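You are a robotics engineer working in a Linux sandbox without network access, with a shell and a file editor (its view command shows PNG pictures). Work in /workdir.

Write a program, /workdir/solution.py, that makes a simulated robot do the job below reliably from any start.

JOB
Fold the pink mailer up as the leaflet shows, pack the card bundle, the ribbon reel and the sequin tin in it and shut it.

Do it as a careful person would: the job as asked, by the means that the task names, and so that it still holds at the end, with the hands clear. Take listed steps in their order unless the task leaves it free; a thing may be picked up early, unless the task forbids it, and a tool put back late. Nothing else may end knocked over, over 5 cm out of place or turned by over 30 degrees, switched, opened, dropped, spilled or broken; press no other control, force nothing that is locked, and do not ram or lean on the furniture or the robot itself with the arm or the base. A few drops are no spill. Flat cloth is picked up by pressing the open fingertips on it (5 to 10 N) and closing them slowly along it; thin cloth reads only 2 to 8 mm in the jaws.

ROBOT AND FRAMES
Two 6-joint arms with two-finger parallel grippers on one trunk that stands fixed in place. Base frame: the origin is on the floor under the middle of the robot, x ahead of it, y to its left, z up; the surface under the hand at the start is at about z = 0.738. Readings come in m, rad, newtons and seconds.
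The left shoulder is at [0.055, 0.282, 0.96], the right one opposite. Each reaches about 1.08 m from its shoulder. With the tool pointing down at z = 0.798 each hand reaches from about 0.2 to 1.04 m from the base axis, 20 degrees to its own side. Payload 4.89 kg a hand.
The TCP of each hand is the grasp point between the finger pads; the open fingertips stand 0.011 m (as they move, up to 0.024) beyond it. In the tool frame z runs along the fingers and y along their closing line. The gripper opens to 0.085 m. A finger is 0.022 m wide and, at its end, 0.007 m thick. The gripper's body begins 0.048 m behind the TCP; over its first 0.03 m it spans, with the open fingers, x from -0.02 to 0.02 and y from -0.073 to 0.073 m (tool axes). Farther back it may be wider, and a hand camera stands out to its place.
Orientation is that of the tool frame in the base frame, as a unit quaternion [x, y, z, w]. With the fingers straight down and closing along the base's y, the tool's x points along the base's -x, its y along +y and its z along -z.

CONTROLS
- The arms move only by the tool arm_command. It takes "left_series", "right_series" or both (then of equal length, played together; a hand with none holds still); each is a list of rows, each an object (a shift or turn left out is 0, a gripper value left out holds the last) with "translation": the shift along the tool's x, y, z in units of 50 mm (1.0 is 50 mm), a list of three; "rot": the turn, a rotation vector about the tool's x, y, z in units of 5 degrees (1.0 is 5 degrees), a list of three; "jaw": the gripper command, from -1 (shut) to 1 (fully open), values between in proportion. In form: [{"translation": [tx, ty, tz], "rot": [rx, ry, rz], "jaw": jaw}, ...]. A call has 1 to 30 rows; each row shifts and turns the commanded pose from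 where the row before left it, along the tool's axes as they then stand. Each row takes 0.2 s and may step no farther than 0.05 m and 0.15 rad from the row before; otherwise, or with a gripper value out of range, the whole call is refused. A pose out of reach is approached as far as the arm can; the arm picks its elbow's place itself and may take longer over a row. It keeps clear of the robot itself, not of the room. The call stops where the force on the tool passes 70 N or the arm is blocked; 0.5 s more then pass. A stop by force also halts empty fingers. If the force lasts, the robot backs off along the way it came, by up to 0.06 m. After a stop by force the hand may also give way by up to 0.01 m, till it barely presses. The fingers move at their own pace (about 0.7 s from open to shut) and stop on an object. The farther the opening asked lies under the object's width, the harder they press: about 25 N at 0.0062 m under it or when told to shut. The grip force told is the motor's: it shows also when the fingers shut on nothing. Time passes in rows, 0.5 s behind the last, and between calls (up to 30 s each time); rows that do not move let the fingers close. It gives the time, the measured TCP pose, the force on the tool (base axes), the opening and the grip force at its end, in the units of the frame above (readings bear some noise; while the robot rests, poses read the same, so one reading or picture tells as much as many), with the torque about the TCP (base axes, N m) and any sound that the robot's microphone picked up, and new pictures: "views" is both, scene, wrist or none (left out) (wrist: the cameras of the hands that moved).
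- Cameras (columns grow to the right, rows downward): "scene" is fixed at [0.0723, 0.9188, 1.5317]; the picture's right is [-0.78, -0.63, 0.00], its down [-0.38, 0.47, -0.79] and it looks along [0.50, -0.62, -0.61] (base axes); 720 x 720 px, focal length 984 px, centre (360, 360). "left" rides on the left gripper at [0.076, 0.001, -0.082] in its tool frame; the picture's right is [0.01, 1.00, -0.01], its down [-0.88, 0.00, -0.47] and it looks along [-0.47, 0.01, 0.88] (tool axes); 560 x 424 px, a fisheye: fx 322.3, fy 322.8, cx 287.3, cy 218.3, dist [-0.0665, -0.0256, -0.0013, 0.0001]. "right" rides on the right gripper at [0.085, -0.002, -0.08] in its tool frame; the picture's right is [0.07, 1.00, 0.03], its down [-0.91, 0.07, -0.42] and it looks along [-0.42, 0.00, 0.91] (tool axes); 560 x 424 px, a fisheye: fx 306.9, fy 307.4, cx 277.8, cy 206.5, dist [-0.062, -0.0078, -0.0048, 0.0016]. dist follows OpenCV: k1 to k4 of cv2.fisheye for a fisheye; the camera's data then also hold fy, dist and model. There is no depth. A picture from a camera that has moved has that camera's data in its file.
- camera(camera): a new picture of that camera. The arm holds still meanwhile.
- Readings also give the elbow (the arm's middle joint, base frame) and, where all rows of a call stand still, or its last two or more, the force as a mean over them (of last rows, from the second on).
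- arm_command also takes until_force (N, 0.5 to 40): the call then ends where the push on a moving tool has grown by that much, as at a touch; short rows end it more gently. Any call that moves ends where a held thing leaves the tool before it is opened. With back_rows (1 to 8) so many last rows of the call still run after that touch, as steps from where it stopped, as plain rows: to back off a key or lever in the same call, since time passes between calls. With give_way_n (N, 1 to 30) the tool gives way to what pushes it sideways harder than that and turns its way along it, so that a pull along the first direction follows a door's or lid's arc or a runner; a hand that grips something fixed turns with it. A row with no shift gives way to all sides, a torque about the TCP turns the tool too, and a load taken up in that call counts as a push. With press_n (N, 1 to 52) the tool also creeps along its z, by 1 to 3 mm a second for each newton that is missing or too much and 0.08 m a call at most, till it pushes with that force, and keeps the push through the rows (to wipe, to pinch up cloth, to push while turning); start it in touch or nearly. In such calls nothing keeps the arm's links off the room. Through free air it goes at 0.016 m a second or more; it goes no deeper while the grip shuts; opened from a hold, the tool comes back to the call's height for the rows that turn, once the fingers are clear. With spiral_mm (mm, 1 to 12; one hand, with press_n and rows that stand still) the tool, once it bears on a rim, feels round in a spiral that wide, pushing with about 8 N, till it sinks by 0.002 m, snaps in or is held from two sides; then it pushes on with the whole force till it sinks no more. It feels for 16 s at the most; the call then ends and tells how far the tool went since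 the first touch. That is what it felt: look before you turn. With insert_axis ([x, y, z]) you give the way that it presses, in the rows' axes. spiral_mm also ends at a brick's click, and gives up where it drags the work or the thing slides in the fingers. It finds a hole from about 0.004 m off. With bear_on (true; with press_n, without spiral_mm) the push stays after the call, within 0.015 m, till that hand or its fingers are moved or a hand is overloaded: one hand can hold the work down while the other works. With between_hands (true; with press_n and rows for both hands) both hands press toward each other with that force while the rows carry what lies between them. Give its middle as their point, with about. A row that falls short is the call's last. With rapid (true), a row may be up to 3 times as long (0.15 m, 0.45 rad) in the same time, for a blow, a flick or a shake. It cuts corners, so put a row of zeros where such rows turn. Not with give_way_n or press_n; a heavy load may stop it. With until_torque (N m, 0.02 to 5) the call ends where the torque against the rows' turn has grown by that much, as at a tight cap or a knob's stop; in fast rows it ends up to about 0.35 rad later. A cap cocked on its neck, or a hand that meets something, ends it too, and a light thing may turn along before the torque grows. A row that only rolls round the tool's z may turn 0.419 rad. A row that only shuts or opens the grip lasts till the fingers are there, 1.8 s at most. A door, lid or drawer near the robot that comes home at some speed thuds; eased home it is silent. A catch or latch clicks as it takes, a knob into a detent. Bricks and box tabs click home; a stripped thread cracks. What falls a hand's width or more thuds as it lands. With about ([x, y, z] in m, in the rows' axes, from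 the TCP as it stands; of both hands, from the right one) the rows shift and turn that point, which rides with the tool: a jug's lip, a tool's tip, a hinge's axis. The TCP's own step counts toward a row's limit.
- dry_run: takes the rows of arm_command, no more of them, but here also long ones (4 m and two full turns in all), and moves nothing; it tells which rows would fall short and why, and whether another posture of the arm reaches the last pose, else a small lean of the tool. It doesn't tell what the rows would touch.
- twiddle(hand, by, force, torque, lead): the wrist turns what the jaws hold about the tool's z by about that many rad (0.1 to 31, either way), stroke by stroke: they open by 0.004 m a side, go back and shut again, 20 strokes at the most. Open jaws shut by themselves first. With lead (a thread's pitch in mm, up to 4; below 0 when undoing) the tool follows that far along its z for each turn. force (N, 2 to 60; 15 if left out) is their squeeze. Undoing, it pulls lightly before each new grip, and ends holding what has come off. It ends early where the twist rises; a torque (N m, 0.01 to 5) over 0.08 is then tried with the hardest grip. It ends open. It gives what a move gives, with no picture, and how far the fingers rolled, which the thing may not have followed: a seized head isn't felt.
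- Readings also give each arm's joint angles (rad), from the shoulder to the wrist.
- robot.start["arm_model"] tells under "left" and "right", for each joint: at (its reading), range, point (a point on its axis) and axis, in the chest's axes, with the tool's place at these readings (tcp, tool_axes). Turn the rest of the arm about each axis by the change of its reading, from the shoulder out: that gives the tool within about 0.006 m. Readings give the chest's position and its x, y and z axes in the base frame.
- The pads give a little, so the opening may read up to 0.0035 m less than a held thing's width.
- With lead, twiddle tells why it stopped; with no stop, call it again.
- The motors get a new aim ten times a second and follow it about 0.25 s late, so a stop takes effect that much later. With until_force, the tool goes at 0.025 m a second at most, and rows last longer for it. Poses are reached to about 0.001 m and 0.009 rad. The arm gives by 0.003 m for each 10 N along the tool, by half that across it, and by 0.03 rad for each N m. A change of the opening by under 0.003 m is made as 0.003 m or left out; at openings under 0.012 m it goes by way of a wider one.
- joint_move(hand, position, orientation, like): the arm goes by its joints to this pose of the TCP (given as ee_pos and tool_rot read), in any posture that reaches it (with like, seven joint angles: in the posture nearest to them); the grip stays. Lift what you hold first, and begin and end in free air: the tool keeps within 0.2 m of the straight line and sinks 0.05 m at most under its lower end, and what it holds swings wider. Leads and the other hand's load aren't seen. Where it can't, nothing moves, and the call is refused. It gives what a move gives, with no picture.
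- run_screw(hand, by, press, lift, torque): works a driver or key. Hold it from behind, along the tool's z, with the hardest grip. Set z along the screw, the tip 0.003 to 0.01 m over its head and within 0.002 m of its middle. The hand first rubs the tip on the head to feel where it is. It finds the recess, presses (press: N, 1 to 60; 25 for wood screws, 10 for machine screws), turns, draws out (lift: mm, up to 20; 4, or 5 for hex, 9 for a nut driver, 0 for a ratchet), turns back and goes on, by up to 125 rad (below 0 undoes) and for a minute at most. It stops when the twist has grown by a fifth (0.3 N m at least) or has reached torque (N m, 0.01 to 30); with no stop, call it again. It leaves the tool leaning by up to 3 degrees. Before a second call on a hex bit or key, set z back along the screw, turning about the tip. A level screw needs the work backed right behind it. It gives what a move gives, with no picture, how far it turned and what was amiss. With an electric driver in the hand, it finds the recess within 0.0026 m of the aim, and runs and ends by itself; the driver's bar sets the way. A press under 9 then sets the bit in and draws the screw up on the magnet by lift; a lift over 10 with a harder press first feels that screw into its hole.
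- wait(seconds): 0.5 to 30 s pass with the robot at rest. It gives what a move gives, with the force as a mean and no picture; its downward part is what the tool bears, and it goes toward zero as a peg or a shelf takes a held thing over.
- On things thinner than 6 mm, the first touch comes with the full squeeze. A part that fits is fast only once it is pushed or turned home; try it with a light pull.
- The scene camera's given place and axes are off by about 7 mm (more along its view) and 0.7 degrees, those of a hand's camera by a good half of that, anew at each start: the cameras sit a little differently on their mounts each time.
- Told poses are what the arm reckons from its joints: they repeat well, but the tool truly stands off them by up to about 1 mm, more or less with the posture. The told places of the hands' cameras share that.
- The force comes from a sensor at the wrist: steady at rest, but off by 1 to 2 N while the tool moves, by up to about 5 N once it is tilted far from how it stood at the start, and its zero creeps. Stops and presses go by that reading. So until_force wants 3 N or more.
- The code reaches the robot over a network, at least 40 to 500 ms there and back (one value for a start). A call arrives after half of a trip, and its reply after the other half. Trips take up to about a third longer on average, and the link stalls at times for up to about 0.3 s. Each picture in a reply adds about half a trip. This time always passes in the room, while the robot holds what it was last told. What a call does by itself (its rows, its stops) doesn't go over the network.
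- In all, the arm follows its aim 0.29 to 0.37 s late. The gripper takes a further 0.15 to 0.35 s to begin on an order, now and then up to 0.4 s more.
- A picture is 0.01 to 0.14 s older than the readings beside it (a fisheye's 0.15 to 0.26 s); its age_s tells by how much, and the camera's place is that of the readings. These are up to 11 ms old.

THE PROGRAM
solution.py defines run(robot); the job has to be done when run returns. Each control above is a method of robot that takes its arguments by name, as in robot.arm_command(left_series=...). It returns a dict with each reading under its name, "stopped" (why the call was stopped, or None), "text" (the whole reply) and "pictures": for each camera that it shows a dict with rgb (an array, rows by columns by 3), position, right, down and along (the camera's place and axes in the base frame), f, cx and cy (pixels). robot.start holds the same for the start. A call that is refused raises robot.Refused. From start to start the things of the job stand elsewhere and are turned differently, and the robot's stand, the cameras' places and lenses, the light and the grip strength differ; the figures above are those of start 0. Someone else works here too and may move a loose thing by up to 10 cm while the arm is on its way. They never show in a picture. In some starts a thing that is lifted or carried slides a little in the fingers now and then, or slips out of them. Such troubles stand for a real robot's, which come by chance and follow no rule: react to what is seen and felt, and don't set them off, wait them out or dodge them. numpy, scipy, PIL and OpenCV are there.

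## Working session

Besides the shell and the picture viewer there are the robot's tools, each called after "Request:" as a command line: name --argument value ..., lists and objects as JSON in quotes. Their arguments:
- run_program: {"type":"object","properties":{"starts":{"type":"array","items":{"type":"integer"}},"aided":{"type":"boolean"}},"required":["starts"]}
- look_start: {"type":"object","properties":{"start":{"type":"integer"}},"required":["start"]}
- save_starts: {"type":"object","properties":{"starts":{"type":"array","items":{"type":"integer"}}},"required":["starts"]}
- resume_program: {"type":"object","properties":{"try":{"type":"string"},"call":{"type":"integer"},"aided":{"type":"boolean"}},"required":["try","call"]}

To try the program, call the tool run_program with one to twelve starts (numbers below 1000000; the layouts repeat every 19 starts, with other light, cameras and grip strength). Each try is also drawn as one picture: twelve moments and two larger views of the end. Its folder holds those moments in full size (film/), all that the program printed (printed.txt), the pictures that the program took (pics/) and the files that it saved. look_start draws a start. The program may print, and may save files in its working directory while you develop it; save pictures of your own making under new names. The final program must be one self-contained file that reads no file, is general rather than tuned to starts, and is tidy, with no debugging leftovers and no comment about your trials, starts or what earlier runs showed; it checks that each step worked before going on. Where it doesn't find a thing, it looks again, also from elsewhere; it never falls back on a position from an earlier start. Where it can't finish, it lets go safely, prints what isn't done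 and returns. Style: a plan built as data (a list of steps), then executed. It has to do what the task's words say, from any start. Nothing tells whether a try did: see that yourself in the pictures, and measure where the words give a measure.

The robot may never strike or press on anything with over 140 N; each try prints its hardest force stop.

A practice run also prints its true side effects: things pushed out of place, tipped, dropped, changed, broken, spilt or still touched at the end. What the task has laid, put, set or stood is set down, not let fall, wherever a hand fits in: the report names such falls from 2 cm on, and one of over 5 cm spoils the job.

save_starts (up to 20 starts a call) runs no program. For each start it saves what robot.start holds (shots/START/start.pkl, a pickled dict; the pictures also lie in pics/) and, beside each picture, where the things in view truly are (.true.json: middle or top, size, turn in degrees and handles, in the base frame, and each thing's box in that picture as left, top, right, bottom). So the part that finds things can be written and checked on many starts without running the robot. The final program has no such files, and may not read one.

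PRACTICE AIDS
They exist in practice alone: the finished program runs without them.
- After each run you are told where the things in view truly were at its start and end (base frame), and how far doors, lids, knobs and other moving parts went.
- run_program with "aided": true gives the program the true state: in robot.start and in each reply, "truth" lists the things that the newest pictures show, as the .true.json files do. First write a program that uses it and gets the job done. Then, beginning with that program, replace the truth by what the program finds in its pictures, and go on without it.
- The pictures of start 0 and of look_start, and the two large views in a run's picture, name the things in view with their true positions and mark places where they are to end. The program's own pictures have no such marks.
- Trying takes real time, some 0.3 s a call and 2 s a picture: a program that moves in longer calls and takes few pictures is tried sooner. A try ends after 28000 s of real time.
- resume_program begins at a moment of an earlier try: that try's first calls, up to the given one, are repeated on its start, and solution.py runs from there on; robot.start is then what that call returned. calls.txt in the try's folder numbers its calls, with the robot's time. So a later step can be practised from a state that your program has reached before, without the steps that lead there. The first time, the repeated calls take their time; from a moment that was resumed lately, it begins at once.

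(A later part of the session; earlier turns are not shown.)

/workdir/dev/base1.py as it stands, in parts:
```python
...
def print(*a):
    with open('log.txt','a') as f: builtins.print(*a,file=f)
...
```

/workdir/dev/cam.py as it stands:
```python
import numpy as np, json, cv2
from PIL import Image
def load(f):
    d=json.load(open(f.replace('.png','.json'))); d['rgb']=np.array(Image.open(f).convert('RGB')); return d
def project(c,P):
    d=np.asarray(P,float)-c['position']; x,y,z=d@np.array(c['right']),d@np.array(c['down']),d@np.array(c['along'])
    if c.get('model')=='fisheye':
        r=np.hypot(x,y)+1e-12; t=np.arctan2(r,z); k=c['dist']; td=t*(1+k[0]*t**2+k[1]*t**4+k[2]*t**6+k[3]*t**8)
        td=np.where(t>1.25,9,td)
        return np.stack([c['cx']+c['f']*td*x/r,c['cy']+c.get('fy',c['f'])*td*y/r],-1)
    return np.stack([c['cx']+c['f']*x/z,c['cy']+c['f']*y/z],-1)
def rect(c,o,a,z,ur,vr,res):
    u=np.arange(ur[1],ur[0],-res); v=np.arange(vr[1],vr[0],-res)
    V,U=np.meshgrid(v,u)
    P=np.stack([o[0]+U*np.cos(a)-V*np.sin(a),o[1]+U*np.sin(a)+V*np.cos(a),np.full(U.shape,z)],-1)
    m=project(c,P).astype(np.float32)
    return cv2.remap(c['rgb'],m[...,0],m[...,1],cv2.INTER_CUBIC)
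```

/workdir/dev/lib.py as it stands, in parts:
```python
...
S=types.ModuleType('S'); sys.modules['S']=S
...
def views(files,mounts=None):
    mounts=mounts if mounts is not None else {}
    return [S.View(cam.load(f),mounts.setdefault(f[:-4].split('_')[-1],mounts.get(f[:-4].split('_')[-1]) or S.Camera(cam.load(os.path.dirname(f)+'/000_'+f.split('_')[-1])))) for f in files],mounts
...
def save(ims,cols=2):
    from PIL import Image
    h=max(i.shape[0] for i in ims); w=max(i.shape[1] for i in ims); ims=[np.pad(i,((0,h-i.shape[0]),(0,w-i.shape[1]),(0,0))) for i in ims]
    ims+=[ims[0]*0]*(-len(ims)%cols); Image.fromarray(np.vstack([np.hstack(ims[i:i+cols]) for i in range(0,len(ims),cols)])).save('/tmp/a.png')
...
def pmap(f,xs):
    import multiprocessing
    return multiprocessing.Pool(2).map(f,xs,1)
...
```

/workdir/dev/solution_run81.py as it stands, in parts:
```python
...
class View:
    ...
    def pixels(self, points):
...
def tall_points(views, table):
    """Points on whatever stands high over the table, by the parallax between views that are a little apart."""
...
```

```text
truly, at the end (base frame, m): pink mailer right wall top middle [0.685, 0.205, 0.815], turned to 92.3 degrees (shut 90.0, open 0.0); pink mailer left wall top middle [0.658, 0.407, 0.815], turned to 92.8 degrees (shut 90.0, open 0.0); pink mailer right lid wing middle [0.685, 0.217, 0.787], turned to 97.3 degrees (shut 90.0, open 0.0); pink mailer right outer wall middle [0.686, 0.202, 0.781], turned to 89.6 degrees (shut 90.0, open 0.0); pink mailer right inner wall middle [0.685, 0.209, 0.781], turned to 87.1 degrees (shut 90.0, open 0.0); pink mailer left lid wing middle [0.661, 0.397, 0.787], turned to 96.2 degrees (shut 90.0, open 0.0); pink mailer left outer wall middle [0.658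, 0.411, 0.781], turned to 89.6 degrees (shut 90.0, open 0.0); pink mailer left inner wall middle [0.659, 0.403, 0.781], turned to 86.6 degrees (shut 90.0, open 0.0); pink mailer lid middle [0.672, 0.306, 0.813], turned to 91.2 degrees (shut 90.0, open 0.0); pink mailer front wall middle [0.61, 0.298, 0.781], turned to 89.4 degrees (shut 90.0, open 0.0); pink mailer back wall middle [0.733, 0.314, 0.781], turned to 91.0 degrees (shut 90.0, open 0.0); gift board middle [0.858, 0.072, 0.748], turned 124.0 degrees; leaflet middle [0.968, 0.516, 0.878], turned -68.0 degrees
truly, parts that move: pink mailer left outer wall turns from 90 (shut) to 0 (open) degrees: 0 at the start, 0 to 93.7 on the way, 89.6 at the end; pink mailer left wall top turns from 90 (shut) to 0 (open) degrees: 0 at the start, 0 to 99.5 on the way, 92.8 at the end; pink mailer left inner wall turns from 90 (shut) to 0 (open) degrees: 0 at the start, 0 to 104.7 on the way, 86.6 at the end; pink mailer left back ear turns from 90 (shut) to 0 (open) degrees: 0 at the start, -1.9 to 154.6 on the way, 89.5 at the end; pink mailer left front ear turns from 90 (shut) to 0 (open) degrees: -0 at the start, -0 to 151.4 on the way, 89.5 at the end; pink mailer back wall turns from 90 (shut) to 0 (open) degrees: -0 at the start, -0 to 135.8 on the way, 91 at the end; pink mailer front wall turns from 90 (shut) to 0 (open) degrees: 0 at the start, 0 to 132.9 on the way, 89.4 at the end; pink mailer left lid wing turns from 90 (shut) to 0 (open) degrees: 0 at the start, -0.7 to 163.3 on the way, 96.2 at the end
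The mailer is folded, packed and shut.

start 217: the program ran to its end; ended at 451 s after 118 calls; force stops 0; side effects: none; picture: runs/081_start217/film.png
truly, at the start (base frame, m): pink mailer middle [0.469, 0.07, 0.74], turned -79.0 degrees; card bundle middle [0.516, -0.324, 0.753], turned -117.0 degrees; pink mailer inside top [0.473, 0.071, 0.742], turned -79.0 degrees; ribbon reel middle [0.424, -0.329, 0.754], turned 4.0 degrees; sequin tin middle [0.338, -0.295, 0.754], turned -88.0 degrees; pink mailer back wall middle [0.562, 0.087, 0.74], turned to -0.0 degrees (shut 90.0, open 0.0); pink mailer right back ear middle [0.583, -0.031, 0.74], turned to 0.0 degrees (shut 90.0, open 0.0); pink mailer lid middle [0.653, 0.105, 0.74], turned to -0.0 degrees (shut 90.0, open 0.0); pink mailer right lid wing middle [0.674, -0.007, 0.74], turned to 0.0 degrees (shut 90.0, open 0.0); pink mailer right outer wall middle [0.494, -0.061, 0.74], turned to -0.0 degrees (shut 90.0, open 0.0); succulent middle [0.654, -0.473, 0.787], turned 73.0 degrees; pink mailer left back ear middle [0.538, 0.205, 0.74], turned to 0.0 degrees (shut 90.0, open 0.0); pink mailer right wall top middle [0.501, -0.1, 0.74], turned to 0.0 degrees (shut 90.0, open 0.0); gift board middle [0.449, -0.323, 0.742], turned -95.0 degrees; pink mailer left lid wing middle [0.632, 0.216, 0.74], turned to 0.0 degrees (shut 90.0, open 0.0); pink mailer front wall middle [0.377, 0.052, 0.74], turned to 0.0 degrees (shut 90.0, open 0.0)
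truly, at the end (base frame, m): pink mailer middle [0.43, 0.024, 0.74], turned -88.0 degrees; card bundle middle [0.516, -0.324, 0.753], turned -117.0 degrees; pink mailer inside top [0.434, 0.024, 0.742], turned -88.0 degrees; ribbon reel middle [0.424, -0.329, 0.754], turned 4.0 degrees; sequin tin middle [0.338, -0.295, 0.754], turned -88.0 degrees; pink mailer front wall middle [0.358, 0.021, 0.773], turned to 66.7 degrees (shut 90.0, open 0.0); pink mailer left front ear middle [0.379, 0.118, 0.783], turned to 84.9 degrees (shut 90.0, open 0.0); pink mailer right inner wall middle [0.437, -0.147, 0.828], turned to 1.4 degrees (shut 90.0, open 0.0); pink mailer left outer wall middle [0.426, 0.145, 0.768], turned to 48.5 degrees (shut 90.0, open 0.0); pink mailer left wall top middle [0.425, 0.171, 0.797], turned to 1.3 degrees (shut 90.0, open 0.0); pink mailer right wall top middle [0.436, -0.123, 0.798], turned to 1.3 degrees (shut 90.0, open 0.0); pink mailer left back ear middle [0.478, 0.121, 0.783], turned to 87.9 degrees (shut 90.0, open 0.0); pink mailer right front ear middle [0.386, -0.072, 0.783], turned to 88.8 degrees (shut 90.0, open 0.0); pink mailer left inner wall middle [0.424, 0.196, 0.828], turned to 1.3 degrees (shut 90.0, open 0.0); gift board middle [0.449, -0.323, 0.742], turned -95.0 degrees; pink mailer back wall middle [0.506, 0.027, 0.772], turned to 61.8 degrees (shut 90.0, open 0.0)
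truly, parts that move: pink mailer back wall turns from 90 (shut) to 0 (open) degrees: -0 at the start, -0 to 135.5 on the way, 61.8 at the end; pink mailer right back ear turns from 90 (shut) to 0 (open) degrees: 0 at the start, -1.4 to 156.5 on the way, 96.2 at the end; pink mailer lid turns from 90 (shut) to 0 (open) degrees: -0 at the start, -1 to 8.9 on the way, -0.4 at the end; pink mailer right lid wing turns from 90 (shut) to 0 (open) degrees: 0 at the start, -1.2 to 8.5 on the way, 0.2 at the end; pink mailer right outer wall turns from 90 (shut) to 0 (open) degrees: -0 at the start, -0 to 93.2 on the way, 93.2 at the end; pink mailer left back ear turns from 90 (shut) to 0 (open) degrees: 0 at the start, -1.6 to 153 on the way, 87.9 at the end; pink mailer right wall top turns from 90 (shut) to 0 (open) degrees: 0 at the start, 0 to 10.1 on the way, 1.3 at the end; pink mailer left lid wing turns from 90 (shut) to 0 (open) degrees: 0 at the start, 0 to 1.5 on the way, 0.9 at the end
Could not raise the back wall: something stands in the arm's way
Could not raise the right side wall: the hands cannot get clear
Could not raise the right side wall: the hands cannot get clear
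Could not raise the right side wall: the hands cannot get clear
Could not raise the right side wall: the hands cannot get clear
Not done: raise the right side wall; roll the right side wall over; roll the left side wall over; slide the mailer to where its lid is in reach; pack the card bundle; pack the ribbon reel; pack the sequin tin; fold the lid's left wing; fold the lid's right wing; fold the tuck flap; shut the lid.

start 218: the program ran to its end; ended at 793 s after 226 calls; force stops 0; side effects: none; picture: runs/081_start218/film.png
truly, at the start (base frame, m): pink mailer middle [0.516, 0.183, 0.75], turned -123.0 degrees; card bundle middle [0.715, -0.134, 0.764], turned -173.0 degrees; pink mailer inside top [0.52, 0.181, 0.752], turned -123.0 degrees; ribbon reel middle [0.633, -0.157, 0.763], turned -31.0 degrees; sequin tin middle [0.554, -0.205, 0.762], turned 148.0 degrees; gift board middle [0.654, -0.173, 0.752], turned -69.0 degrees; mug middle [0.752, -0.367, 0.794], turned 167.0 degrees; spray bottle middle [0.6, -0.451, 0.883], turned -71.0 degrees; pink mailer front wall middle [0.439, 0.234, 0.75], turned to 0.0 degrees (shut 90.0, open 0.0); pink mailer left front ear middle [0.509, 0.339, 0.75], turned to -0.0 degrees (shut 90.0, open 0.0); pink mailer left outer wall middle [0.592, 0.299, 0.75], turned to -0.0 degrees (shut 90.0, open 0.0); pink mailer right lid wing middle [0.606, -0.017, 0.75], turned to 0.0 degrees (shut 90.0, open 0.0); pink mailer left wall top middle [0.614, 0.331, 0.75], turned to 0.0 degrees (shut 90.0, open 0.0); pink mailer back wall middle [0.594, 0.132, 0.75], turned to -0.0 degrees (shut 90.0, open 0.0); pink mailer left back ear middle [0.662, 0.238, 0.75], turned to 0.0 degrees (shut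 90.0, open 0.0); succulent middle [0.957, -0.32, 0.798], turned -128.0 degrees
truly, at the end (base frame, m): pink mailer right wall top middle [0.595, 0.207, 0.82], turned to 92.1 degrees (shut 90.0, open 0.0); pink mailer left wall top middle [0.595, 0.407, 0.82], turned to 93.7 degrees (shut 90.0, open 0.0); pink mailer right lid wing middle [0.597, 0.218, 0.792], turned to 95.9 degrees (shut 90.0, open 0.0); pink mailer right outer wall middle [0.595, 0.203, 0.786], turned to 89.6 degrees (shut 90.0, open 0.0); pink mailer right inner wall middle [0.595, 0.21, 0.786], turned to 87.3 degrees (shut 90.0, open 0.0); pink mailer left lid wing middle [0.597, 0.395, 0.792], turned to 97.1 degrees (shut 90.0, open 0.0); pink mailer left outer wall middle [0.595, 0.41, 0.786], turned to 89.6 degrees (shut 90.0, open 0.0); pink mailer left front ear middle [0.563, 0.407, 0.784], turned to 89.5 degrees (shut 90.0, open 0.0); pink mailer left inner wall middle [0.595, 0.403, 0.785], turned to 85.7 degrees (shut 90.0, open 0.0); pink mailer lid middle [0.596, 0.307, 0.818], turned to 91.4 degrees (shut 90.0, open 0.0); pink mailer front wall middle [0.537, 0.307, 0.785], turned to 89.4 degrees (shut 90.0, open 0.0); pink mailer tuck flap middle [0.54, 0.307, 0.784], turned to 88.3 degrees (shut 90.0, open 0.0); pink mailer back wall middle [0.653, 0.307, 0.785], turned to 91.0 degrees (shut 90.0, open 0.0); purple t-shirt middle [0.758, 0.682, 0.78], its own corners (two of the hem, then the upper outer ends) [[0.837, 0.694, 0.75], [0.766, 0.678, 0.75], [0.7, 0.775, 0.75], [0.82, 0.61, 0.75]], the middle of its top edge [0.673, 0.696, 0.754], 20% lying open; gift board middle [0.654, -0.173, 0.752], turned -69.0 degrees
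truly, parts that move: pink mailer front wall turns from 90 (shut) to 0 (open) degrees: 0 at the start, 0 to 118.6 on the way, 89.4 at the end; pink mailer left front ear turns from 90 (shut) to 0 (open) degrees: -0 at the start, -0 to 149.5 on the way, 89.5 at the end; pink mailer left outer wall turns from 90 (shut) to 0 (open) degrees: -0 at the start, -0 to 93.2 on the way, 89.6 at the end; pink mailer right lid wing turns from 90 (shut) to 0 (open) degrees: 0 at the start, 0 to 162.7 on the way, 95.9 at the end; pink mailer left wall top turns from 90 (shut) to 0 (open) degrees: 0 at the start, 0 to 99.4 on the way, 93.7 at the end; pink mailer back wall turns from 90 (shut) to 0 (open) degrees: -0 at the start, -0 to 134.7 on the way, 91 at the end; pink mailer left back ear turns from 90 (shut) to 0 (open) degrees: 0 at the start, -0.6 to 154.5 on the way, 89.5 at the end; pink mailer right back ear turns from 90 (shut) to 0 (open) degrees: 0 at the start, -0.6 to 159.2 on the way, 89.5 at the end
The mailer is folded, packed and shut.

start 219: the program ran to its end; ended at 838 s after 242 calls; force stops 0; side effects: none; picture: runs/081_start219/film.png
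truly, at the start (base frame, m): pink mailer middle [0.436, 0.124, 0.751], turned -139.0 degrees; card bundle middle [0.562, -0.266, 0.764], turned -124.0 degrees; pink mailer inside top [0.439, 0.121, 0.753], turned -139.0 degrees; ribbon reel middle [0.472, -0.284, 0.763], turned -80.0 degrees; sequin tin middle [0.416, -0.243, 0.764], turned 75.0 degrees; pink mailer left back ear middle [0.586, 0.139, 0.751], turned to 0.0 degrees (shut 90.0, open 0.0); pink mailer left lid wing middle [0.637, 0.065, 0.751], turned to 0.0 degrees (shut 90.0, open 0.0); pink mailer left outer wall middle [0.537, 0.211, 0.751], turned to -0.0 degrees (shut 90.0, open 0.0); pink mailer left wall top middle [0.563, 0.234, 0.751], turned to 0.0 degrees (shut 90.0, open 0.0); pink mailer left inner wall middle [0.59, 0.257, 0.751], turned to 0.0 degrees (shut 90.0, open 0.0); pink mailer back wall middle [0.495, 0.057, 0.751], turned to -0.0 degrees (shut 90.0, open 0.0); pink mailer lid middle [0.552, -0.009, 0.751], turned to -0.0 degrees (shut 90.0, open 0.0); gift board middle [0.496, -0.262, 0.753], turned -94.0 degrees; pink mailer left front ear middle [0.472, 0.271, 0.751], turned to -0.0 degrees (shut 90.0, open 0.0); pink mailer tuck flap middle [0.606, -0.072, 0.751], turned to -0.0 degrees (shut 90.0, open 0.0); mug middle [0.527, -0.47, 0.8], turned -4.0 degrees
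truly, at the end (base frame, m): pink mailer right wall top middle [0.565, 0.033, 0.815], turned to 92.0 degrees (shut 90.0, open 0.0); pink mailer left wall top middle [0.521, 0.223, 0.815], turned to 93.3 degrees (shut 90.0, open 0.0); pink mailer right lid wing middle [0.564, 0.044, 0.789], turned to 96.4 degrees (shut 90.0, open 0.0); pink mailer right outer wall middle [0.566, 0.03, 0.783], turned to 89.6 degrees (shut 90.0, open 0.0); pink mailer right inner wall middle [0.564, 0.037, 0.783], turned to 87.3 degrees (shut 90.0, open 0.0); pink mailer left lid wing middle [0.524, 0.214, 0.789], turned to 95.1 degrees (shut 90.0, open 0.0); pink mailer left outer wall middle [0.52, 0.227, 0.783], turned to 89.6 degrees (shut 90.0, open 0.0); pink mailer left inner wall middle [0.521, 0.22, 0.783], turned to 86.0 degrees (shut 90.0, open 0.0); pink mailer lid middle [0.543, 0.128, 0.813], turned to 91.4 degrees (shut 90.0, open 0.0); pink mailer front wall middle [0.487, 0.115, 0.783], turned to 89.4 degrees (shut 90.0, open 0.0); pink mailer tuck flap middle [0.49, 0.116, 0.782], turned to 88.2 degrees (shut 90.0, open 0.0); pink mailer back wall middle [0.597, 0.141, 0.783], turned to 91.0 degrees (shut 90.0, open 0.0); gift board middle [0.496, -0.261, 0.753], turned -94.0 degrees; leaflet middle [0.9, 0.041, 0.882], turned -98.0 degrees
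truly, parts that move: pink mailer left back ear turns from 90 (shut) to 0 (open) degrees: 0 at the start, -1 to 154.7 on the way, 89.5 at the end; pink mailer left lid wing turns from 90 (shut) to 0 (open) degrees: 0 at the start, -0.7 to 161.3 on the way, 95.1 at the end; pink mailer left outer wall turns from 90 (shut) to 0 (open) degrees: -0 at the start, -0 to 93.8 on the way, 89.6 at the end; pink mailer left wall top turns from 90 (shut) to 0 (open) degrees: 0 at the start, 0 to 99.4 on the way, 93.3 at the end; pink mailer left inner wall turns from 90 (shut) to 0 (open) degrees: 0 at the start, 0 to 107.6 on the way, 86 at the end; pink mailer back wall turns from 90 (shut) to 0 (open) degrees: -0 at the start, -0 to 135 on the way, 91 at the end; pink mailer lid turns from 90 (shut) to 0 (open) degrees: -0 at the start, -7.6 to 91.4 on the way, 91.4 at the end; pink mailer left front ear turns from 90 (shut) to 0 (open) degrees: -0 at the start, -0 to 151.4 on the way, 89.5 at the end
The mailer is folded, packed and shut.

start 221: the program ran to its end; ended at 750 s after 232 calls; force stops 0; side effects: none; picture: runs/081_start221/film.png
truly, at the start (base frame, m): pink mailer middle [0.573, 0.204, 0.737], turned -77.0 degrees; card bundle middle [0.732, -0.002, 0.75], turned 84.0 degrees; pink mailer inside top [0.577, 0.205, 0.739], turned -77.0 degrees; ribbon reel middle [0.771, -0.108, 0.75], turned 51.0 degrees; sequin tin middle [0.8, -0.171, 0.751], turned 123.0 degrees; succulent middle [0.697, -0.345, 0.788], turned -59.0 degrees; pink mailer left back ear middle [0.634, 0.35, 0.737], turned to 0.0 degrees (shut 90.0, open 0.0); pink mailer left outer wall middle [0.542, 0.339, 0.737], turned to -0.0 degrees (shut 90.0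, open 0.0); pink mailer left wall top middle [0.533, 0.375, 0.737], turned to 0.0 degrees (shut 90.0, open 0.0); pink mailer left inner wall middle [0.525, 0.411, 0.737], turned to 0.0 degrees (shut 90.0, open 0.0); pink mailer left lid wing middle [0.727, 0.361, 0.737], turned to 0.0 degrees (shut 90.0, open 0.0); gift board middle [0.761, -0.077, 0.739], turned 14.0 degrees; pink mailer back wall middle [0.664, 0.225, 0.737], turned to -0.0 degrees (shut 90.0, open 0.0); pink mailer right inner wall middle [0.621, -0.003, 0.737], turned to 0.0 degrees (shut 90.0, open 0.0); pink mailer left front ear middle [0.454, 0.308, 0.737], turned to -0.0 degrees (shut 90.0, open 0.0); pink mailer lid middle [0.754, 0.246, 0.737], turned to -0.0 degrees (shut 90.0, open 0.0)
truly, at the end (base frame, m): pink mailer right wall top middle [0.59, 0.103, 0.805], turned to 92.0 degrees (shut 90.0, open 0.0); pink mailer left wall top middle [0.567, 0.306, 0.805], turned to 93.6 degrees (shut 90.0, open 0.0); pink mailer right lid wing middle [0.59, 0.113, 0.778], turned to 95.2 degrees (shut 90.0, open 0.0); pink mailer right outer wall middle [0.591, 0.1, 0.771], turned to 89.6 degrees (shut 90.0, open 0.0); pink mailer right inner wall middle [0.59, 0.107, 0.771], turned to 87.4 degrees (shut 90.0, open 0.0); pink mailer left lid wing middle [0.569, 0.295, 0.778], turned to 97.0 degrees (shut 90.0, open 0.0); pink mailer left outer wall middle [0.566, 0.309, 0.771], turned to 89.6 degrees (shut 90.0, open 0.0); pink mailer left inner wall middle [0.567, 0.302, 0.771], turned to 85.7 degrees (shut 90.0, open 0.0); pink mailer lid middle [0.579, 0.204, 0.803], turned to 91.1 degrees (shut 90.0, open 0.0); pink mailer front wall middle [0.519, 0.197, 0.771], turned to 89.2 degrees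 (shut 90.0, open 0.0); pink mailer tuck flap middle [0.522, 0.198, 0.77], turned to 88.5 degrees (shut 90.0, open 0.0); pink mailer back wall middle [0.637, 0.211, 0.771], turned to 91.1 degrees (shut 90.0, open 0.0); gift board middle [0.761, -0.079, 0.739], turned 14.0 degrees
truly, parts that move: pink mailer left back ear turns from 90 (shut) to 0 (open) degrees: 0 at the start, -2.4 to 155.7 on the way, 89.5 at the end; pink mailer left outer wall turns from 90 (shut) to 0 (open) degrees: -0 at the start, -0 to 94 on the way, 89.6 at the end; pink mailer left wall top turns from 90 (shut) to 0 (open) degrees: 0 at the start, 0 to 99.4 on the way, 93.6 at the end; pink mailer left inner wall turns from 90 (shut) to 0 (open) degrees: 0 at the start, 0 to 107.7 on the way, 85.7 at the end; pink mailer left lid wing turns from 90 (shut) to 0 (open) degrees: 0 at the start, -0.7 to 164.6 on the way, 97 at the end; pink mailer back wall turns from 90 (shut) to 0 (open) degrees: -0 at the start, -0 to 136.1 on the way, 91.1 at the end; pink mailer right inner wall turns from 90 (shut) to 0 (open) degrees: 0 at the start, 0 to 105.3 on the way, 87.4 at the end; pink mailer left front ear turns from 90 (shut) to 0 (open) degrees: -0 at the start, -0 to 151.8 on the way, 89.5 at the end
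The mailer is folded, packed and shut.

start 222: the program ran to its end; ended at 751 s after 237 calls; force stops 0; side effects: none; picture: runs/081_start222/film.png
truly, at the start (base frame, m): pink mailer middle [0.544, 0.122, 0.736], turned -63.0 degrees; card bundle middle [0.428, -0.094, 0.748], turned -57.0 degrees; pink mailer inside top [0.547, 0.124, 0.737], turned -63.0 degrees; ribbon reel middle [0.464, -0.178, 0.748], turned -126.0 degrees; sequin tin middle [0.476, -0.238, 0.748], turned -109.0 degrees; pink mailer back wall middle [0.629, 0.166, 0.736], turned to -0.0 degrees (shut 90.0, open 0.0); pink mailer left back ear middle [0.571, 0.274, 0.736], turned to 0.0 degrees (shut 90.0, open 0.0); pink mailer left outer wall middle [0.481, 0.242, 0.736], turned to -0.0 degrees (shut 90.0, open 0.0); pink mailer lid middle [0.712, 0.209, 0.736], turned to -0.0 degrees (shut 90.0, open 0.0); pink mailer right back ear middle [0.683, 0.057, 0.736], turned to 0.0 degrees (shut 90.0, open 0.0); pink mailer left lid wing middle [0.659, 0.311, 0.736], turned to 0.0 degrees (shut 90.0, open 0.0); pink mailer front wall middle [0.459, 0.078, 0.736], turned to 0.0 degrees (shut 90.0, open 0.0); pink mailer left wall top middle [0.463, 0.277, 0.736], turned to 0.0 degrees (shut 90.0, open 0.0); pink mailer right outer wall middle [0.606, 0.002, 0.736], turned to -0.0 degrees (shut 90.0, open 0.0); pink mailer left front ear middle [0.404, 0.187, 0.736], turned to -0.0 degrees (shut 90.0, open 0.0); pink mailer right lid wing middle [0.765, 0.108, 0.736], turned to 0.0 degrees (shut 90.0, open 0.0)
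truly, at the end (base frame, m): pink mailer right wall top middle [0.591, 0.07, 0.808], turned to 92.2 degrees (shut 90.0, open 0.0); pink mailer left wall top middle [0.545, 0.255, 0.808], turned to 94.0 degrees (shut 90.0, open 0.0); pink mailer right lid wing middle [0.589, 0.081, 0.779], turned to 95.7 degrees (shut 90.0, open 0.0); pink mailer right outer wall middle [0.592, 0.066, 0.772], turned to 89.6 degrees (shut 90.0, open 0.0); pink mailer right inner wall middle [0.59, 0.073, 0.772], turned to 87.2 degrees (shut 90.0, open 0.0); pink mailer left lid wing middle [0.549, 0.244, 0.779], turned to 98.2 degrees (shut 90.0, open 0.0); pink mailer left outer wall middle [0.544, 0.259, 0.772], turned to 89.6 degrees (shut 90.0, open 0.0); pink mailer left inner wall middle [0.546, 0.252, 0.772], turned to 85.4 degrees (shut 90.0, open 0.0); pink mailer lid middle [0.568, 0.163, 0.806], turned to 91.2 degrees (shut 90.0, open 0.0); pink mailer front wall middle [0.51, 0.148, 0.771], turned to 89.3 degrees (shut 90.0, open 0.0); pink mailer back wall middle [0.625, 0.177, 0.772], turned to 91.0 degrees (shut 90.0, open 0.0); gift board middle [0.457, -0.158, 0.737], turned 27.0 degrees
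truly, parts that move: pink mailer back wall turns from 90 (shut) to 0 (open) degrees: -0 at the start, -0 to 135.8 on the way, 91 at the end; pink mailer left back ear turns from 90 (shut) to 0 (open) degrees: 0 at the start, -1.3 to 153.5 on the way, 89.5 at the end; pink mailer left outer wall turns from 90 (shut) to 0 (open) degrees: -0 at the start, -0 to 93.5 on the way, 89.6 at the end; pink mailer lid turns from 90 (shut) to 0 (open) degrees: -0 at the start, -6.4 to 91.2 on the way, 91.2 at the end; pink mailer right back ear turns from 90 (shut) to 0 (open) degrees: 0 at the start, -2 to 158.7 on the way, 89.5 at the end; pink mailer left lid wing turns from 90 (shut) to 0 (open) degrees: 0 at the start, -1 to 167 on the way, 98.2 at the end; pink mailer front wall turns from 90 (shut) to 0 (open) degrees: 0 at the start, 0 to 118.4 on the way, 89.3 at the end; pink mailer left wall top turns from 90 (shut) to 0 (open) degrees: 0 at the start, 0 to 99.5 on the way, 94 at the end
The mailer is folded, packed and shut.

start 239: the program ran to its end; ended at 795 s after 241 calls; force stops 0; side effects: none; picture: runs/081_start239/film.png
truly, at the start (base frame, m): pink mailer middle [0.531, 0.099, 0.748], turned -157.0 degrees; card bundle middle [0.615, -0.301, 0.761], turned 137.0 degrees; pink mailer inside top [0.533, 0.095, 0.75], turned -157.0 degrees; ribbon reel middle [0.518, -0.309, 0.762], turned 140.0 degrees; sequin tin middle [0.455, -0.292, 0.761], turned -78.0 degrees; pink mailer left outer wall middle [0.661, 0.153, 0.748], turned to 0.0 degrees (shut 90.0, open 0.0); pink mailer left front ear middle [0.613, 0.241, 0.748], turned to -0.0 degrees (shut 90.0, open 0.0); pink mailer front wall middle [0.493, 0.192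, 0.748], turned to 0.0 degrees (shut 90.0, open 0.0); pink mailer left wall top middle [0.697, 0.168, 0.748], turned to 0.0 degrees (shut 90.0, open 0.0); pink mailer left back ear middle [0.689, 0.058, 0.748], turned to 0.0 degrees (shut 90.0, open 0.0); pink mailer left inner wall middle [0.732, 0.183, 0.748], turned to 0.0 degrees (shut 90.0, open 0.0); spray bottle middle [0.774, -0.518, 0.882], turned 46.0 degrees; pink mailer back wall middle [0.57, 0.006, 0.748], turned to -0.0 degrees (shut 90.0, open 0.0); succulent middle [0.611, -0.535, 0.797], turned 69.0 degrees; gift board middle [0.539, -0.309, 0.75], turned -85.0 degrees; pink mailer right front ear middle [0.373, 0.14, 0.748], turned to -0.0 degrees (shut 90.0, open 0.0)
truly, at the end (base frame, m): pink mailer right wall top middle [0.581, 0.065, 0.819], turned to 92.1 degrees (shut 90.0, open 0.0); pink mailer left wall top middle [0.535, 0.263, 0.819], turned to 93.9 degrees (shut 90.0, open 0.0); pink mailer right lid wing middle [0.58, 0.077, 0.791], turned to 96.8 degrees (shut 90.0, open 0.0); pink mailer right outer wall middle [0.582, 0.062, 0.784], turned to 89.6 degrees (shut 90.0, open 0.0); pink mailer right inner wall middle [0.58, 0.069, 0.784], turned to 87.4 degrees (shut 90.0, open 0.0); pink mailer left lid wing middle [0.539, 0.253, 0.791], turned to 95.8 degrees (shut 90.0, open 0.0); pink mailer left outer wall middle [0.535, 0.266, 0.784], turned to 89.6 degrees (shut 90.0, open 0.0); pink mailer left inner wall middle [0.536, 0.259, 0.784], turned to 85.5 degrees (shut 90.0, open 0.0); pink mailer lid middle [0.559, 0.164, 0.817], turned to 91.1 degrees (shut 90.0, open 0.0); pink mailer front wall middle [0.495, 0.15, 0.784], turned to 89.3 degrees (shut 90.0, open 0.0); pink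 mailer back wall middle [0.621, 0.179, 0.784], turned to 91.0 degrees (shut 90.0, open 0.0); gift board middle [0.539, -0.309, 0.75], turned -85.0 degrees
truly, parts that move: pink mailer left outer wall turns from 90 (shut) to 0 (open) degrees: 0 at the start, 0 to 93.6 on the way, 89.6 at the end; pink mailer left front ear turns from 90 (shut) to 0 (open) degrees: -0 at the start, -0 to 150 on the way, 89.6 at the end; pink mailer front wall turns from 90 (shut) to 0 (open) degrees: 0 at the start, 0 to 132.4 on the way, 89.3 at the end; pink mailer left wall top turns from 90 (shut) to 0 (open) degrees: 0 at the start, 0 to 99.3 on the way, 93.9 at the end; pink mailer left back ear turns from 90 (shut) to 0 (open) degrees: 0 at the start, -2.1 to 153.9 on the way, 89.6 at the end; pink mailer left inner wall turns from 90 (shut) to 0 (open) degrees: 0 at the start, 0 to 102.8 on the way, 85.5 at the end; pink mailer back wall turns from 90 (shut) to 0 (open) degrees: -0 at the start, -0 to 135.9 on the way, 91 at the end; pink mailer right front ear turns from 90 (shut) to 0 (open) degrees: -0 at the start, -0 to 155.5 on the way, 89.6 at the end
The mailer is folded, packed and shut.
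```

View /workdir/runs/081_start217/film.png

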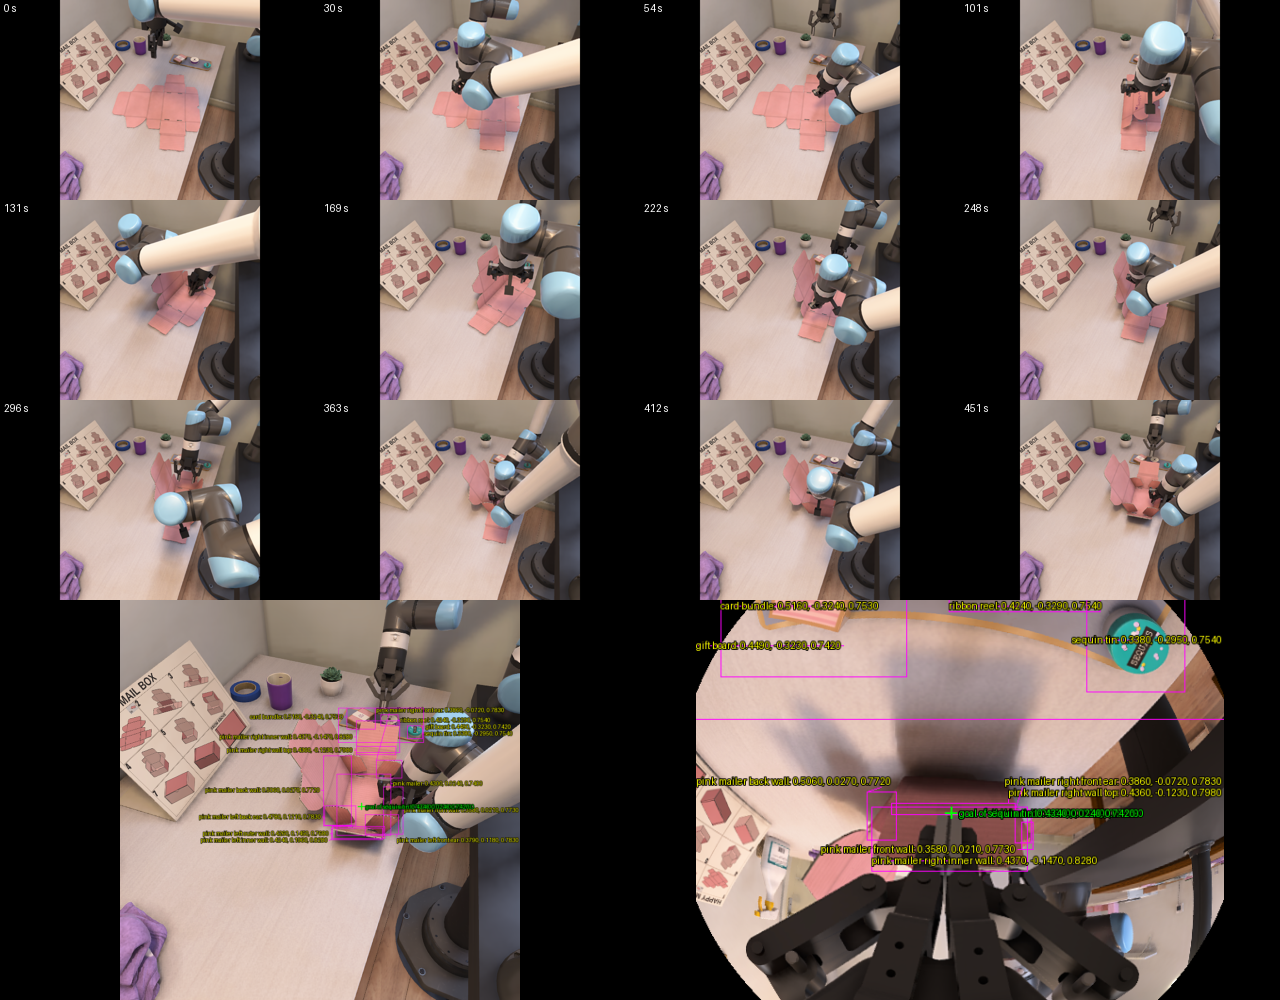

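```bash
cd /workdir
awk '{printf "%s:%s%s ",$1,$2,($4=="arm_command"?"":$4)} NF>4{print substr($0,1,200)}' runs/081_start217/calls.txt | tail -20; echo; ls runs/081_start217/pics | tr '\n' ' ' | sed 's/[0-9a-z_]*\.json//g' | cut -c1-1500; cat dev/haz.py | head -40; cat dev/lib.py
```

```text
1:6.7 2:8.6 3:10.8 4:12.7 5:23.4 6:27.1 7:29.8 8:32.9 9:47.1 10:50.1 11:53.8 12:59.2 13:61.0 14:63.2 15:69.4 16:72.3 17:74.6 18:77.8 19:83.8 20:85.9 21:88.0 22:90.7 23:94.1 24:100.9wait 25:102.7 26:104.4 27:110.8 28:115.9 29:121.3 30:123.1 31:125.3 32:130.7 33:133.6 34:139.0 35:141.0 36:143.1 37:145.7 38:149.1 39:156.0wait 40:160.1 41:162.8 42:169.4 43:200.2 44:205.7 45:208.2 46:210.5 47:214.4 48:218.2 49:222.5 50:228.3 51:230.7 52:233.1 53:236.7 54:240.2 55:243.9 56:247.9 57:253.3 58:255.1 59:257.3 60:261.2 61:264.2 62:266.6 63:269.9 64:275.3 65:277.5 66:284.3wait 67:286.3 68:290.7 69:295.5 70:301.1 71:303.6 72:305.5 73:307.9 74:311.7 75:315.5wait 76:317.3 77:318.7 78:322.4 79:326.5 80:330.4wait 81:332.5 82:333.9 83:335.4 84:338.7 85:343.5 86:349.2 87:351.8 88:354.1 89:358.8 90:362.6wait 91:365.3 92:366.6 93:369.4 94:373.6 95:377.4wait 96:379.5 97:380.9 98:382.5 99:385.7 100:391.4 101:397.0 102:399.2 103:402.1 104:403.7 105:408.3 106:412.1wait 107:414.9 108:416.4 109:419.4 110:425.0 111:430.6 112:433.8 113:436.1 114:437.7 115:442.2 116:446.1wait 117:448.8 118:450.6 
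 000_left.png  000_right.png  000_scene.png  001_left.png  001_right.png  003_left.png  003_right.png  004_left.png  004_right.png  005_left.png  005_right.png  007_left.png  007_right.png  009_left.png  009_right.png  010_left.png  010_right.png  012_left.png  012_right.png  012_scene.png  013_left.png  013_right.png  013_scene.png  014_left.png  014_right.png  014_scene.png  015_left.png  015_scene.png  020_right.png  020_scene.png  036_left.png  036_right.png  036_scene.png  037_right.png  037_scene.png  042_left.png  042_scene.png  055_left.png  055_right.png  055_scene.png  056_left.png  056_right.png  056_scene.png  062_left.png  062_right.png  062_scene.png  063_left.png  063_right.png  063_scene.png  069_left.png  069_right.png  069_scene.png  070_left.png  070_right.png  070_scene.png  071_left.png  071_scene.png  075_right.png  075_scene.png  084_left.png  084_right.png  084_scene.png  085_left.png  085_right.png  085_scene.png  101_left.png  101_right.png  101_scene.png  102_left.png  102_right.png  102_scene.png  103_left.png  103_right.png  103_scene.png  117_left.png  117_right.png  117_scene.png  118_left.png  118_right.png  118_scene.png  119_left.png  119_right.png  119_scene.png  129_left.png  129_right.png  129_scene.png  130_left.png  130_right.png  130_scene.png 
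"""haz.py [layouts]: mock runs with a made-up bottle at the worst place of the clutter row"""
import sys; sys.path.insert(0,'/workdir/dev')
import mock
from lib import *
from scipy.spatial.distance import cdist
_solve=mock.Arm.solve
def bottle(x,y,z,yaw):
    P=[(a*np.cos(t),b*np.sin(t),h) for a,b,h in((.045,.029,.08),(.045,.029,.11),(.04,.027,.14),(.025,.02,.17),(.015,.015,.2)) for t in np.arange(0,6.28,.6)]
    P+=[(u,v,h) for u in np.linspace(-.055,.045,7) for v in(-.012,.012) for h in(.24,.27)]
    return np.array(P)@S.turn(S.UP,yaw).T+(x,y,z)
CASES={'18':(18,.6,-.472),'0':(0,.685,-.416),'1':(1,.82,-.37),'3':(3,.744,-.431),'4':(4,.661,-.274),'12':(12,.697,-.345),'10':(10,.527,-.47),'14':(14,.6,-.3),
 '2':(2,.66,-.36),'5':(5,.8,-.33),'7':(7,.76,-.17),'8':(8,.48,-.5),'13':(13,.6,-.44),'15':(15,.48,-.48),'16':(16,.72,-.36),'17':(17,.66,-.34),'6':(6,.8,-.37),'9':(9,.6,-.38),'11':(11,.42,-.47)}
def go(c):
    n,x,y=CASES[c]; rec=[]; S.OBST=B=bottle(x,y,true_mailer(n).origin[2],-44+n*50*(n!=18))
    if os.environ.get('REAL'): S.OBST=B=np.vstack([pickle.load(open(f'/tmp/st_{h}.pkl','rb'))[{18:132,15:53}.get(n,n)] for h in('left','right')])
    def solve(s):
        e=_solve(s); r=S.JOB.arms.robot; rec.append((r.at,(cdist(B,s.S[:,:3])-s.S[:,3]).min())); return e
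    mock.Arm.solve=solve; mock.TH['thing']=-99
    mock.play(n); w={}
    for at,d in rec: w[at]=min(w.get(at,9),d)
    print('   BOTTLE',n,*[f'{k}={d*1000:.0f}' for k,d in w.items() if d<.02],flush=True)
if __name__=='__main__': pmap(go,sys.argv[1:] or list(CASES))
import os; os.environ["OPENBLAS_NUM_THREADS"]="1"
import sys,glob,json,types,pickle,numpy as np,cv2
sys.path.insert(0,'/workdir/dev')
import cam
S=types.ModuleType('S'); sys.modules['S']=S
exec(compile(''.join(open(f).read() for f in sorted(glob.glob('/workdir/src/*.py'))),'src','exec'),S.__dict__)
def truth(n):
    T={}
    for c in ['scene','left','right']:
        for t in json.load(open(f'/workdir/shots/{n}/pics/000_{c}.true.json'))['things']: T[t['name'].replace('pink mailer','').strip()]=t
    return T
def true_mailer(n):
    T={}
    for k in (n%19,n%19+19,n): T.update(truth(k))
    m=T['']; a=m['yaw']+90
    for p,q in (('right wall top','left wall top'),('right outer wall','left outer wall')):
        if p in T and q in T: a=S.heading(np.subtract(T[q]['pivot'],T[p]['pivot']))-90; break
    H=2*np.linalg.norm(np.subtract(T['back wall']['centre'],T['back wall']['pivot']))
    Hs=[np.linalg.norm(np.subtract(T[sd+' wall top']['pivot'],T[sd+' outer wall']['pivot']))+0.0005 for sd in ('left','right') if sd+' wall top' in T and sd+' outer wall' in T]
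    return S.Mailer(np.array(m['centre'])-[0,0,.0013],a,m['size'][0],m['size'][1],np.mean(Hs) if Hs else H)
def views(files,mounts=None):
    mounts=mounts if mounts is not None else {}
    return [S.View(cam.load(f),mounts.setdefault(f[:-4].split('_')[-1],mounts.get(f[:-4].split('_')[-1]) or S.Camera(cam.load(os.path.dirname(f)+'/000_'+f.split('_')[-1])))) for f in files],mounts
def top(v,m,ur,vr,res,z=0.0025):
    Vv,Uu=np.meshgrid(np.arange(vr[1],vr[0],-res),np.arange(ur[1],ur[0],-res))
    p=v.pixels(m.world(np.stack([Uu,Vv,Uu*0+z],-1))).astype(np.float32)
    return cv2.remap(v.picture['rgb'],p[...,0],p[...,1],cv2.INTER_CUBIC)
def draw(v,m,k=2):
    im=cv2.resize(v.picture['rgb'],None,fx=k,fy=k,interpolation=cv2.INTER_CUBIC)
    for p in S.PANELS:
        o=m.world(m.folded(p,m.outline(p))); o=np.concatenate([np.linspace(a,b,8) for a,b in zip(o,np.roll(o,-1,0))])
        cv2.polylines(im,[(((v.pixels(o)+.5)*k-.5)*8).astype(np.int32)],True,(0,0,255),1,cv2.LINE_AA,3)
    for q in S.match_edges(m,v,.004)[1]: cv2.circle(im,tuple(int(x) for x in (q+.5)*k),1,(0,255,0),-1)
    return im
def save(ims,cols=2):
    from PIL import Image
    h=max(i.shape[0] for i in ims); w=max(i.shape[1] for i in ims); ims=[np.pad(i,((0,h-i.shape[0]),(0,w-i.shape[1]),(0,0))) for i in ims]
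    ims+=[ims[0]*0]*(-len(ims)%cols); Image.fromarray(np.vstack([np.hstack(ims[i:i+cols]) for i in range(0,len(ims),cols)])).save('/tmp/a.png')
def diff(f,m): return f"d={np.round(m.local(f.origin)*1000,1)} yaw={f.yaw-m.yaw:.2f} LWH={np.round(1000*np.array([f.length-m.length,f.width-m.width,f.height-m.height]),1)}"
import base64,os
def seen(run):
    """[(record, true mailer with folds, files)] for each reply with pictures"""
    d=glob.glob(f'/workdir/runs/{run}')[0]; out=[]; ids=sorted({f.split('_')[0] for f in os.listdir(d+'/pics')},key=int)
    names={S.FRONT:'front wall',S.BACK:'back wall',S.LID:'lid',S.TUCK:'tuck flap',**{(k,sd):h+' '+n for sd,h in S.HAND.items() for k,n in (('front ear','front ear'),('back ear','back ear'),('outer','outer wall'),('rim','wall top'),('inner','inner wall'),('wing','lid wing'))}}
    for i,l in enumerate(open(d+'/seen.txt')):
        r=pickle.loads(base64.b64decode(l)); T=r['T']; n=int(d.split('start')[1])%19; m=true_mailer(n); t=T['']; a=t['yaw']+90
        if 'right outer wall' in T and 'left outer wall' in T:
            b=S.heading(np.subtract(T['left outer wall']['pivot'],T['right outer wall']['pivot']))-90
            if abs(S.wrapped(b-a))<1: a+=S.wrapped(b-a)/2
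        m.length,m.width=t['size'][:2]
        m.origin=np.array(t['centre'])-[0,0,.0013]; m.yaw=a; m.folds={p:T[k]['now'] for p,k in names.items() if k in T}
        out.append((r,m,sorted(glob.glob(f'{d}/pics/{ids[i+1]}_*.png'))))
    return out
if os.path.exists('/tmp/a.png'): os.remove('/tmp/a.png')
np.set_printoptions(suppress=True,linewidth=200)
def pmap(f,xs):
    return multiprocessing.Pool(2).map(f,xs,1)
def errs(f,m): return [*(m.local(f.origin)*1000),S.wrapped(f.yaw-m.yaw),*(1000*np.array([f.length-m.length,f.width-m.width,f.height-m.height]))]
def surveyed(run):
    R=seen(run); vs,cams=views(sorted(glob.glob(f'/workdir/runs/{run}/pics/000_*.png')))
    f=S.search(S.Mailer(np.array([.6,0,.738]),0,.196,.121,.07),vs)
    vs=vs[:2]+views([x for r in R[:3] for x in r[2][:2]]+R[3][2],cams)[0]
    f,agree=S.fit_mailer(f,vs,(.025,.012,.005,.003),survey=True)
    return f,agree,vs,cams,R
def giftset():
    D=pickle.load(open('/workdir/dev/giftset.pkl','rb'))
    for d in D:
        d['m']=S.Mailer(**d['m'])
        for k,v in d['cams'].items(): c=S.Camera.__new__(S.Camera); vars(c).update(v); d['cams'][k]=c
    return D
def state(run,n=None):
    fs=sorted(glob.glob(f'/workdir/runs/{run}/state_*.txt'),key=lambda f:int(f.split('_')[-1][:-4]))
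    ns={'Mailer':S.Mailer,'Gift':S.Gift,'Camera':S.Camera}; h=open('/workdir/dev/hooks.py').read(); exec(h[h.index('def thaw'):],ns)
    return ns['thaw'](pickle.loads(base64.b64decode(open(f'/workdir/runs/{run}/state_{n}.txt' if n else fs[0]).read())))
def model(r): return S.Mailer(**r['model'][2])
```

```bash
cd /workdir && cat > dev/tall.py <<'EOF'
"""tall.py glob: recomputes the obstacle points of runs from their pictures"""
import sys; sys.path.insert(0,'/workdir/dev')
from lib import *
def four(d):
    ids=sorted({f.split('_')[0] for f in os.listdir(d+'/pics')},key=int)
    ids=[i for i in ids if not os.path.exists(f'{d}/pics/{i}_scene.png')][:4]
    return {h:views([f'{d}/pics/{i}_{h}.png' for i in ids])[0] for h in('left','right')}
if __name__=='__main__':
    d=glob.glob('/workdir/runs/'+sys.argv[1])[0]; ims=[]
    for h,vs in four(d).items():
        P=S.tall_points(vs,0.739); print(h,len(P)); 
        from scipy.cluster.hierarchy import fclusterdata
        c=fclusterdata(P,0.04,'distance')
        for k in set(c): Q=P[c==k]; print('   ',len(Q),Q.min(0),Q.max(0))
        for v in vs[::3]:
            im=v.picture['rgb'].copy()
            for p in v.pixels(P): cv2.circle(im,tuple(int(x) for x in p),2,(0,255,0),-1)
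            ims.append(im)
    save(ims)
EOF
python3 dev/tall.py 081_start217
```

```text
left 126
    41 [0.75 0.51 0.81] [0.885 0.57  0.84 ]
    3 [1.065 0.465 0.81 ] [1.095 0.48  0.81 ]
    81 [0.945 0.345 0.81 ] [1.005 0.465 0.96 ]
    1 [0.96  0.225 0.87 ] [0.96  0.225 0.87 ]
right 149
    2 [ 0.45  -0.405  1.14 ] [ 0.45 -0.39  1.14]
    125 [ 0.9   -0.225  0.81 ] [ 1.005 -0.105  0.975]
    22 [ 0.765 -0.435  0.81 ] [ 0.84 -0.3   0.84]
```

View /tmp/a.png

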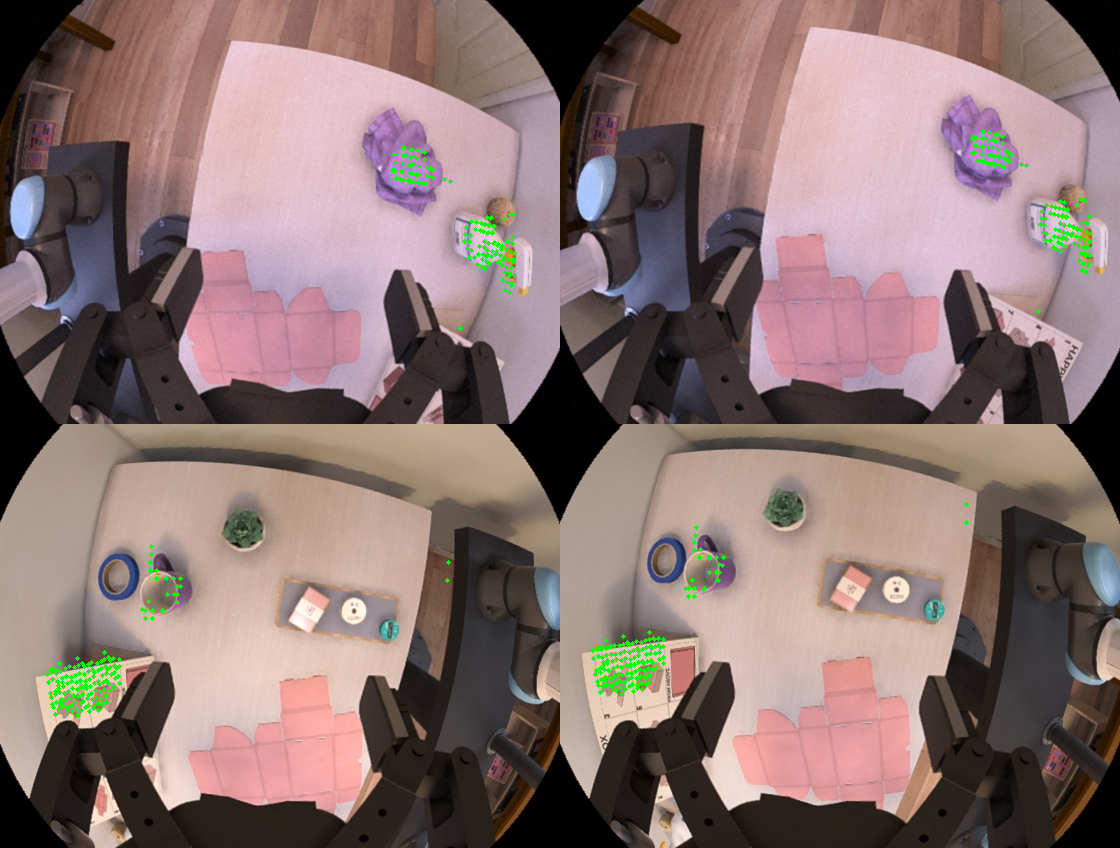

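```bash
cd /workdir && cat > /tmp/t.py <<'EOF'
import sys; sys.path.insert(0,'/workdir/dev')
from tall import *
ds=[d for d in sorted(glob.glob('/workdir/runs/0[678]*')) if os.path.exists(d+'/solution.py') and 'def tall_points' in open(d+'/solution.py').read() and os.path.exists(d+'/pics/000_left.png') and len(os.listdir(d+'/pics'))>60]
seen_={}
for d in ds: seen_[d.split('start')[1]]=d
def go(d):
    try: return d,{h:S.tall_points(vs,0.739) for h,vs in four(d).items()}
    except Exception as e: return d,None
R=pmap(go,list(seen_.values())); pickle.dump(R,open('/workdir/dev/tall.pkl','wb')); print(len(R))
EOF
time python3 /tmp/t.py
cat > /tmp/t2.py <<'EOF'
import pickle,numpy as np
from scipy.cluster.hierarchy import fclusterdata
np.set_printoptions(suppress=True,precision=2)
for d,r in pickle.load(open('/workdir/dev/tall.pkl','rb')):
    if not r: print(d,None); continue
    P=np.vstack(list(r.values()))
    if len(P)<2: print(d,len(P)); continue
    c=fclusterdata(P,0.045,'distance'); o=[]
    for k in set(c):
        Q=P[c==k]
        if Q[:,2].min()>0.86 and Q[:,0].min()<0.88 and abs(Q[:,1]).min()<.7: o.append(f"{len(Q)}@{Q.mean(0)[:2]}z{Q[:,2].min():.2f}-{Q[:,2].max():.2f}")
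    if o: print(d.split('/')[-1],*o)
EOF
python3 /tmp/t2.py
```

```text
50
066_start132 2@[ 0.6  -0.45]z0.87-0.89 30@[ 0.59 -0.46]z0.94-1.02
070_start161 4@[ 0.61 -0.44]z0.89-0.90 3@[ 0.58 -0.41]z1.00-1.02 4@[ 0.6  -0.43]z0.94-0.97
071_start167 36@[ 0.87 -0.38]z0.94-1.02
071_start170 30@[ 0.59 -0.46]z0.87-1.00
079_start208 22@[ 0.59 -0.46]z0.94-1.00
081_start215 1@[0.72 0.57]z1.12-1.12
081_start217 2@[ 0.45 -0.4 ]z1.14-1.14
081_start218 23@[ 0.6  -0.41]z0.89-1.02
real	1m45.684s
user	3m19.530s
sys	0m6.595s
```

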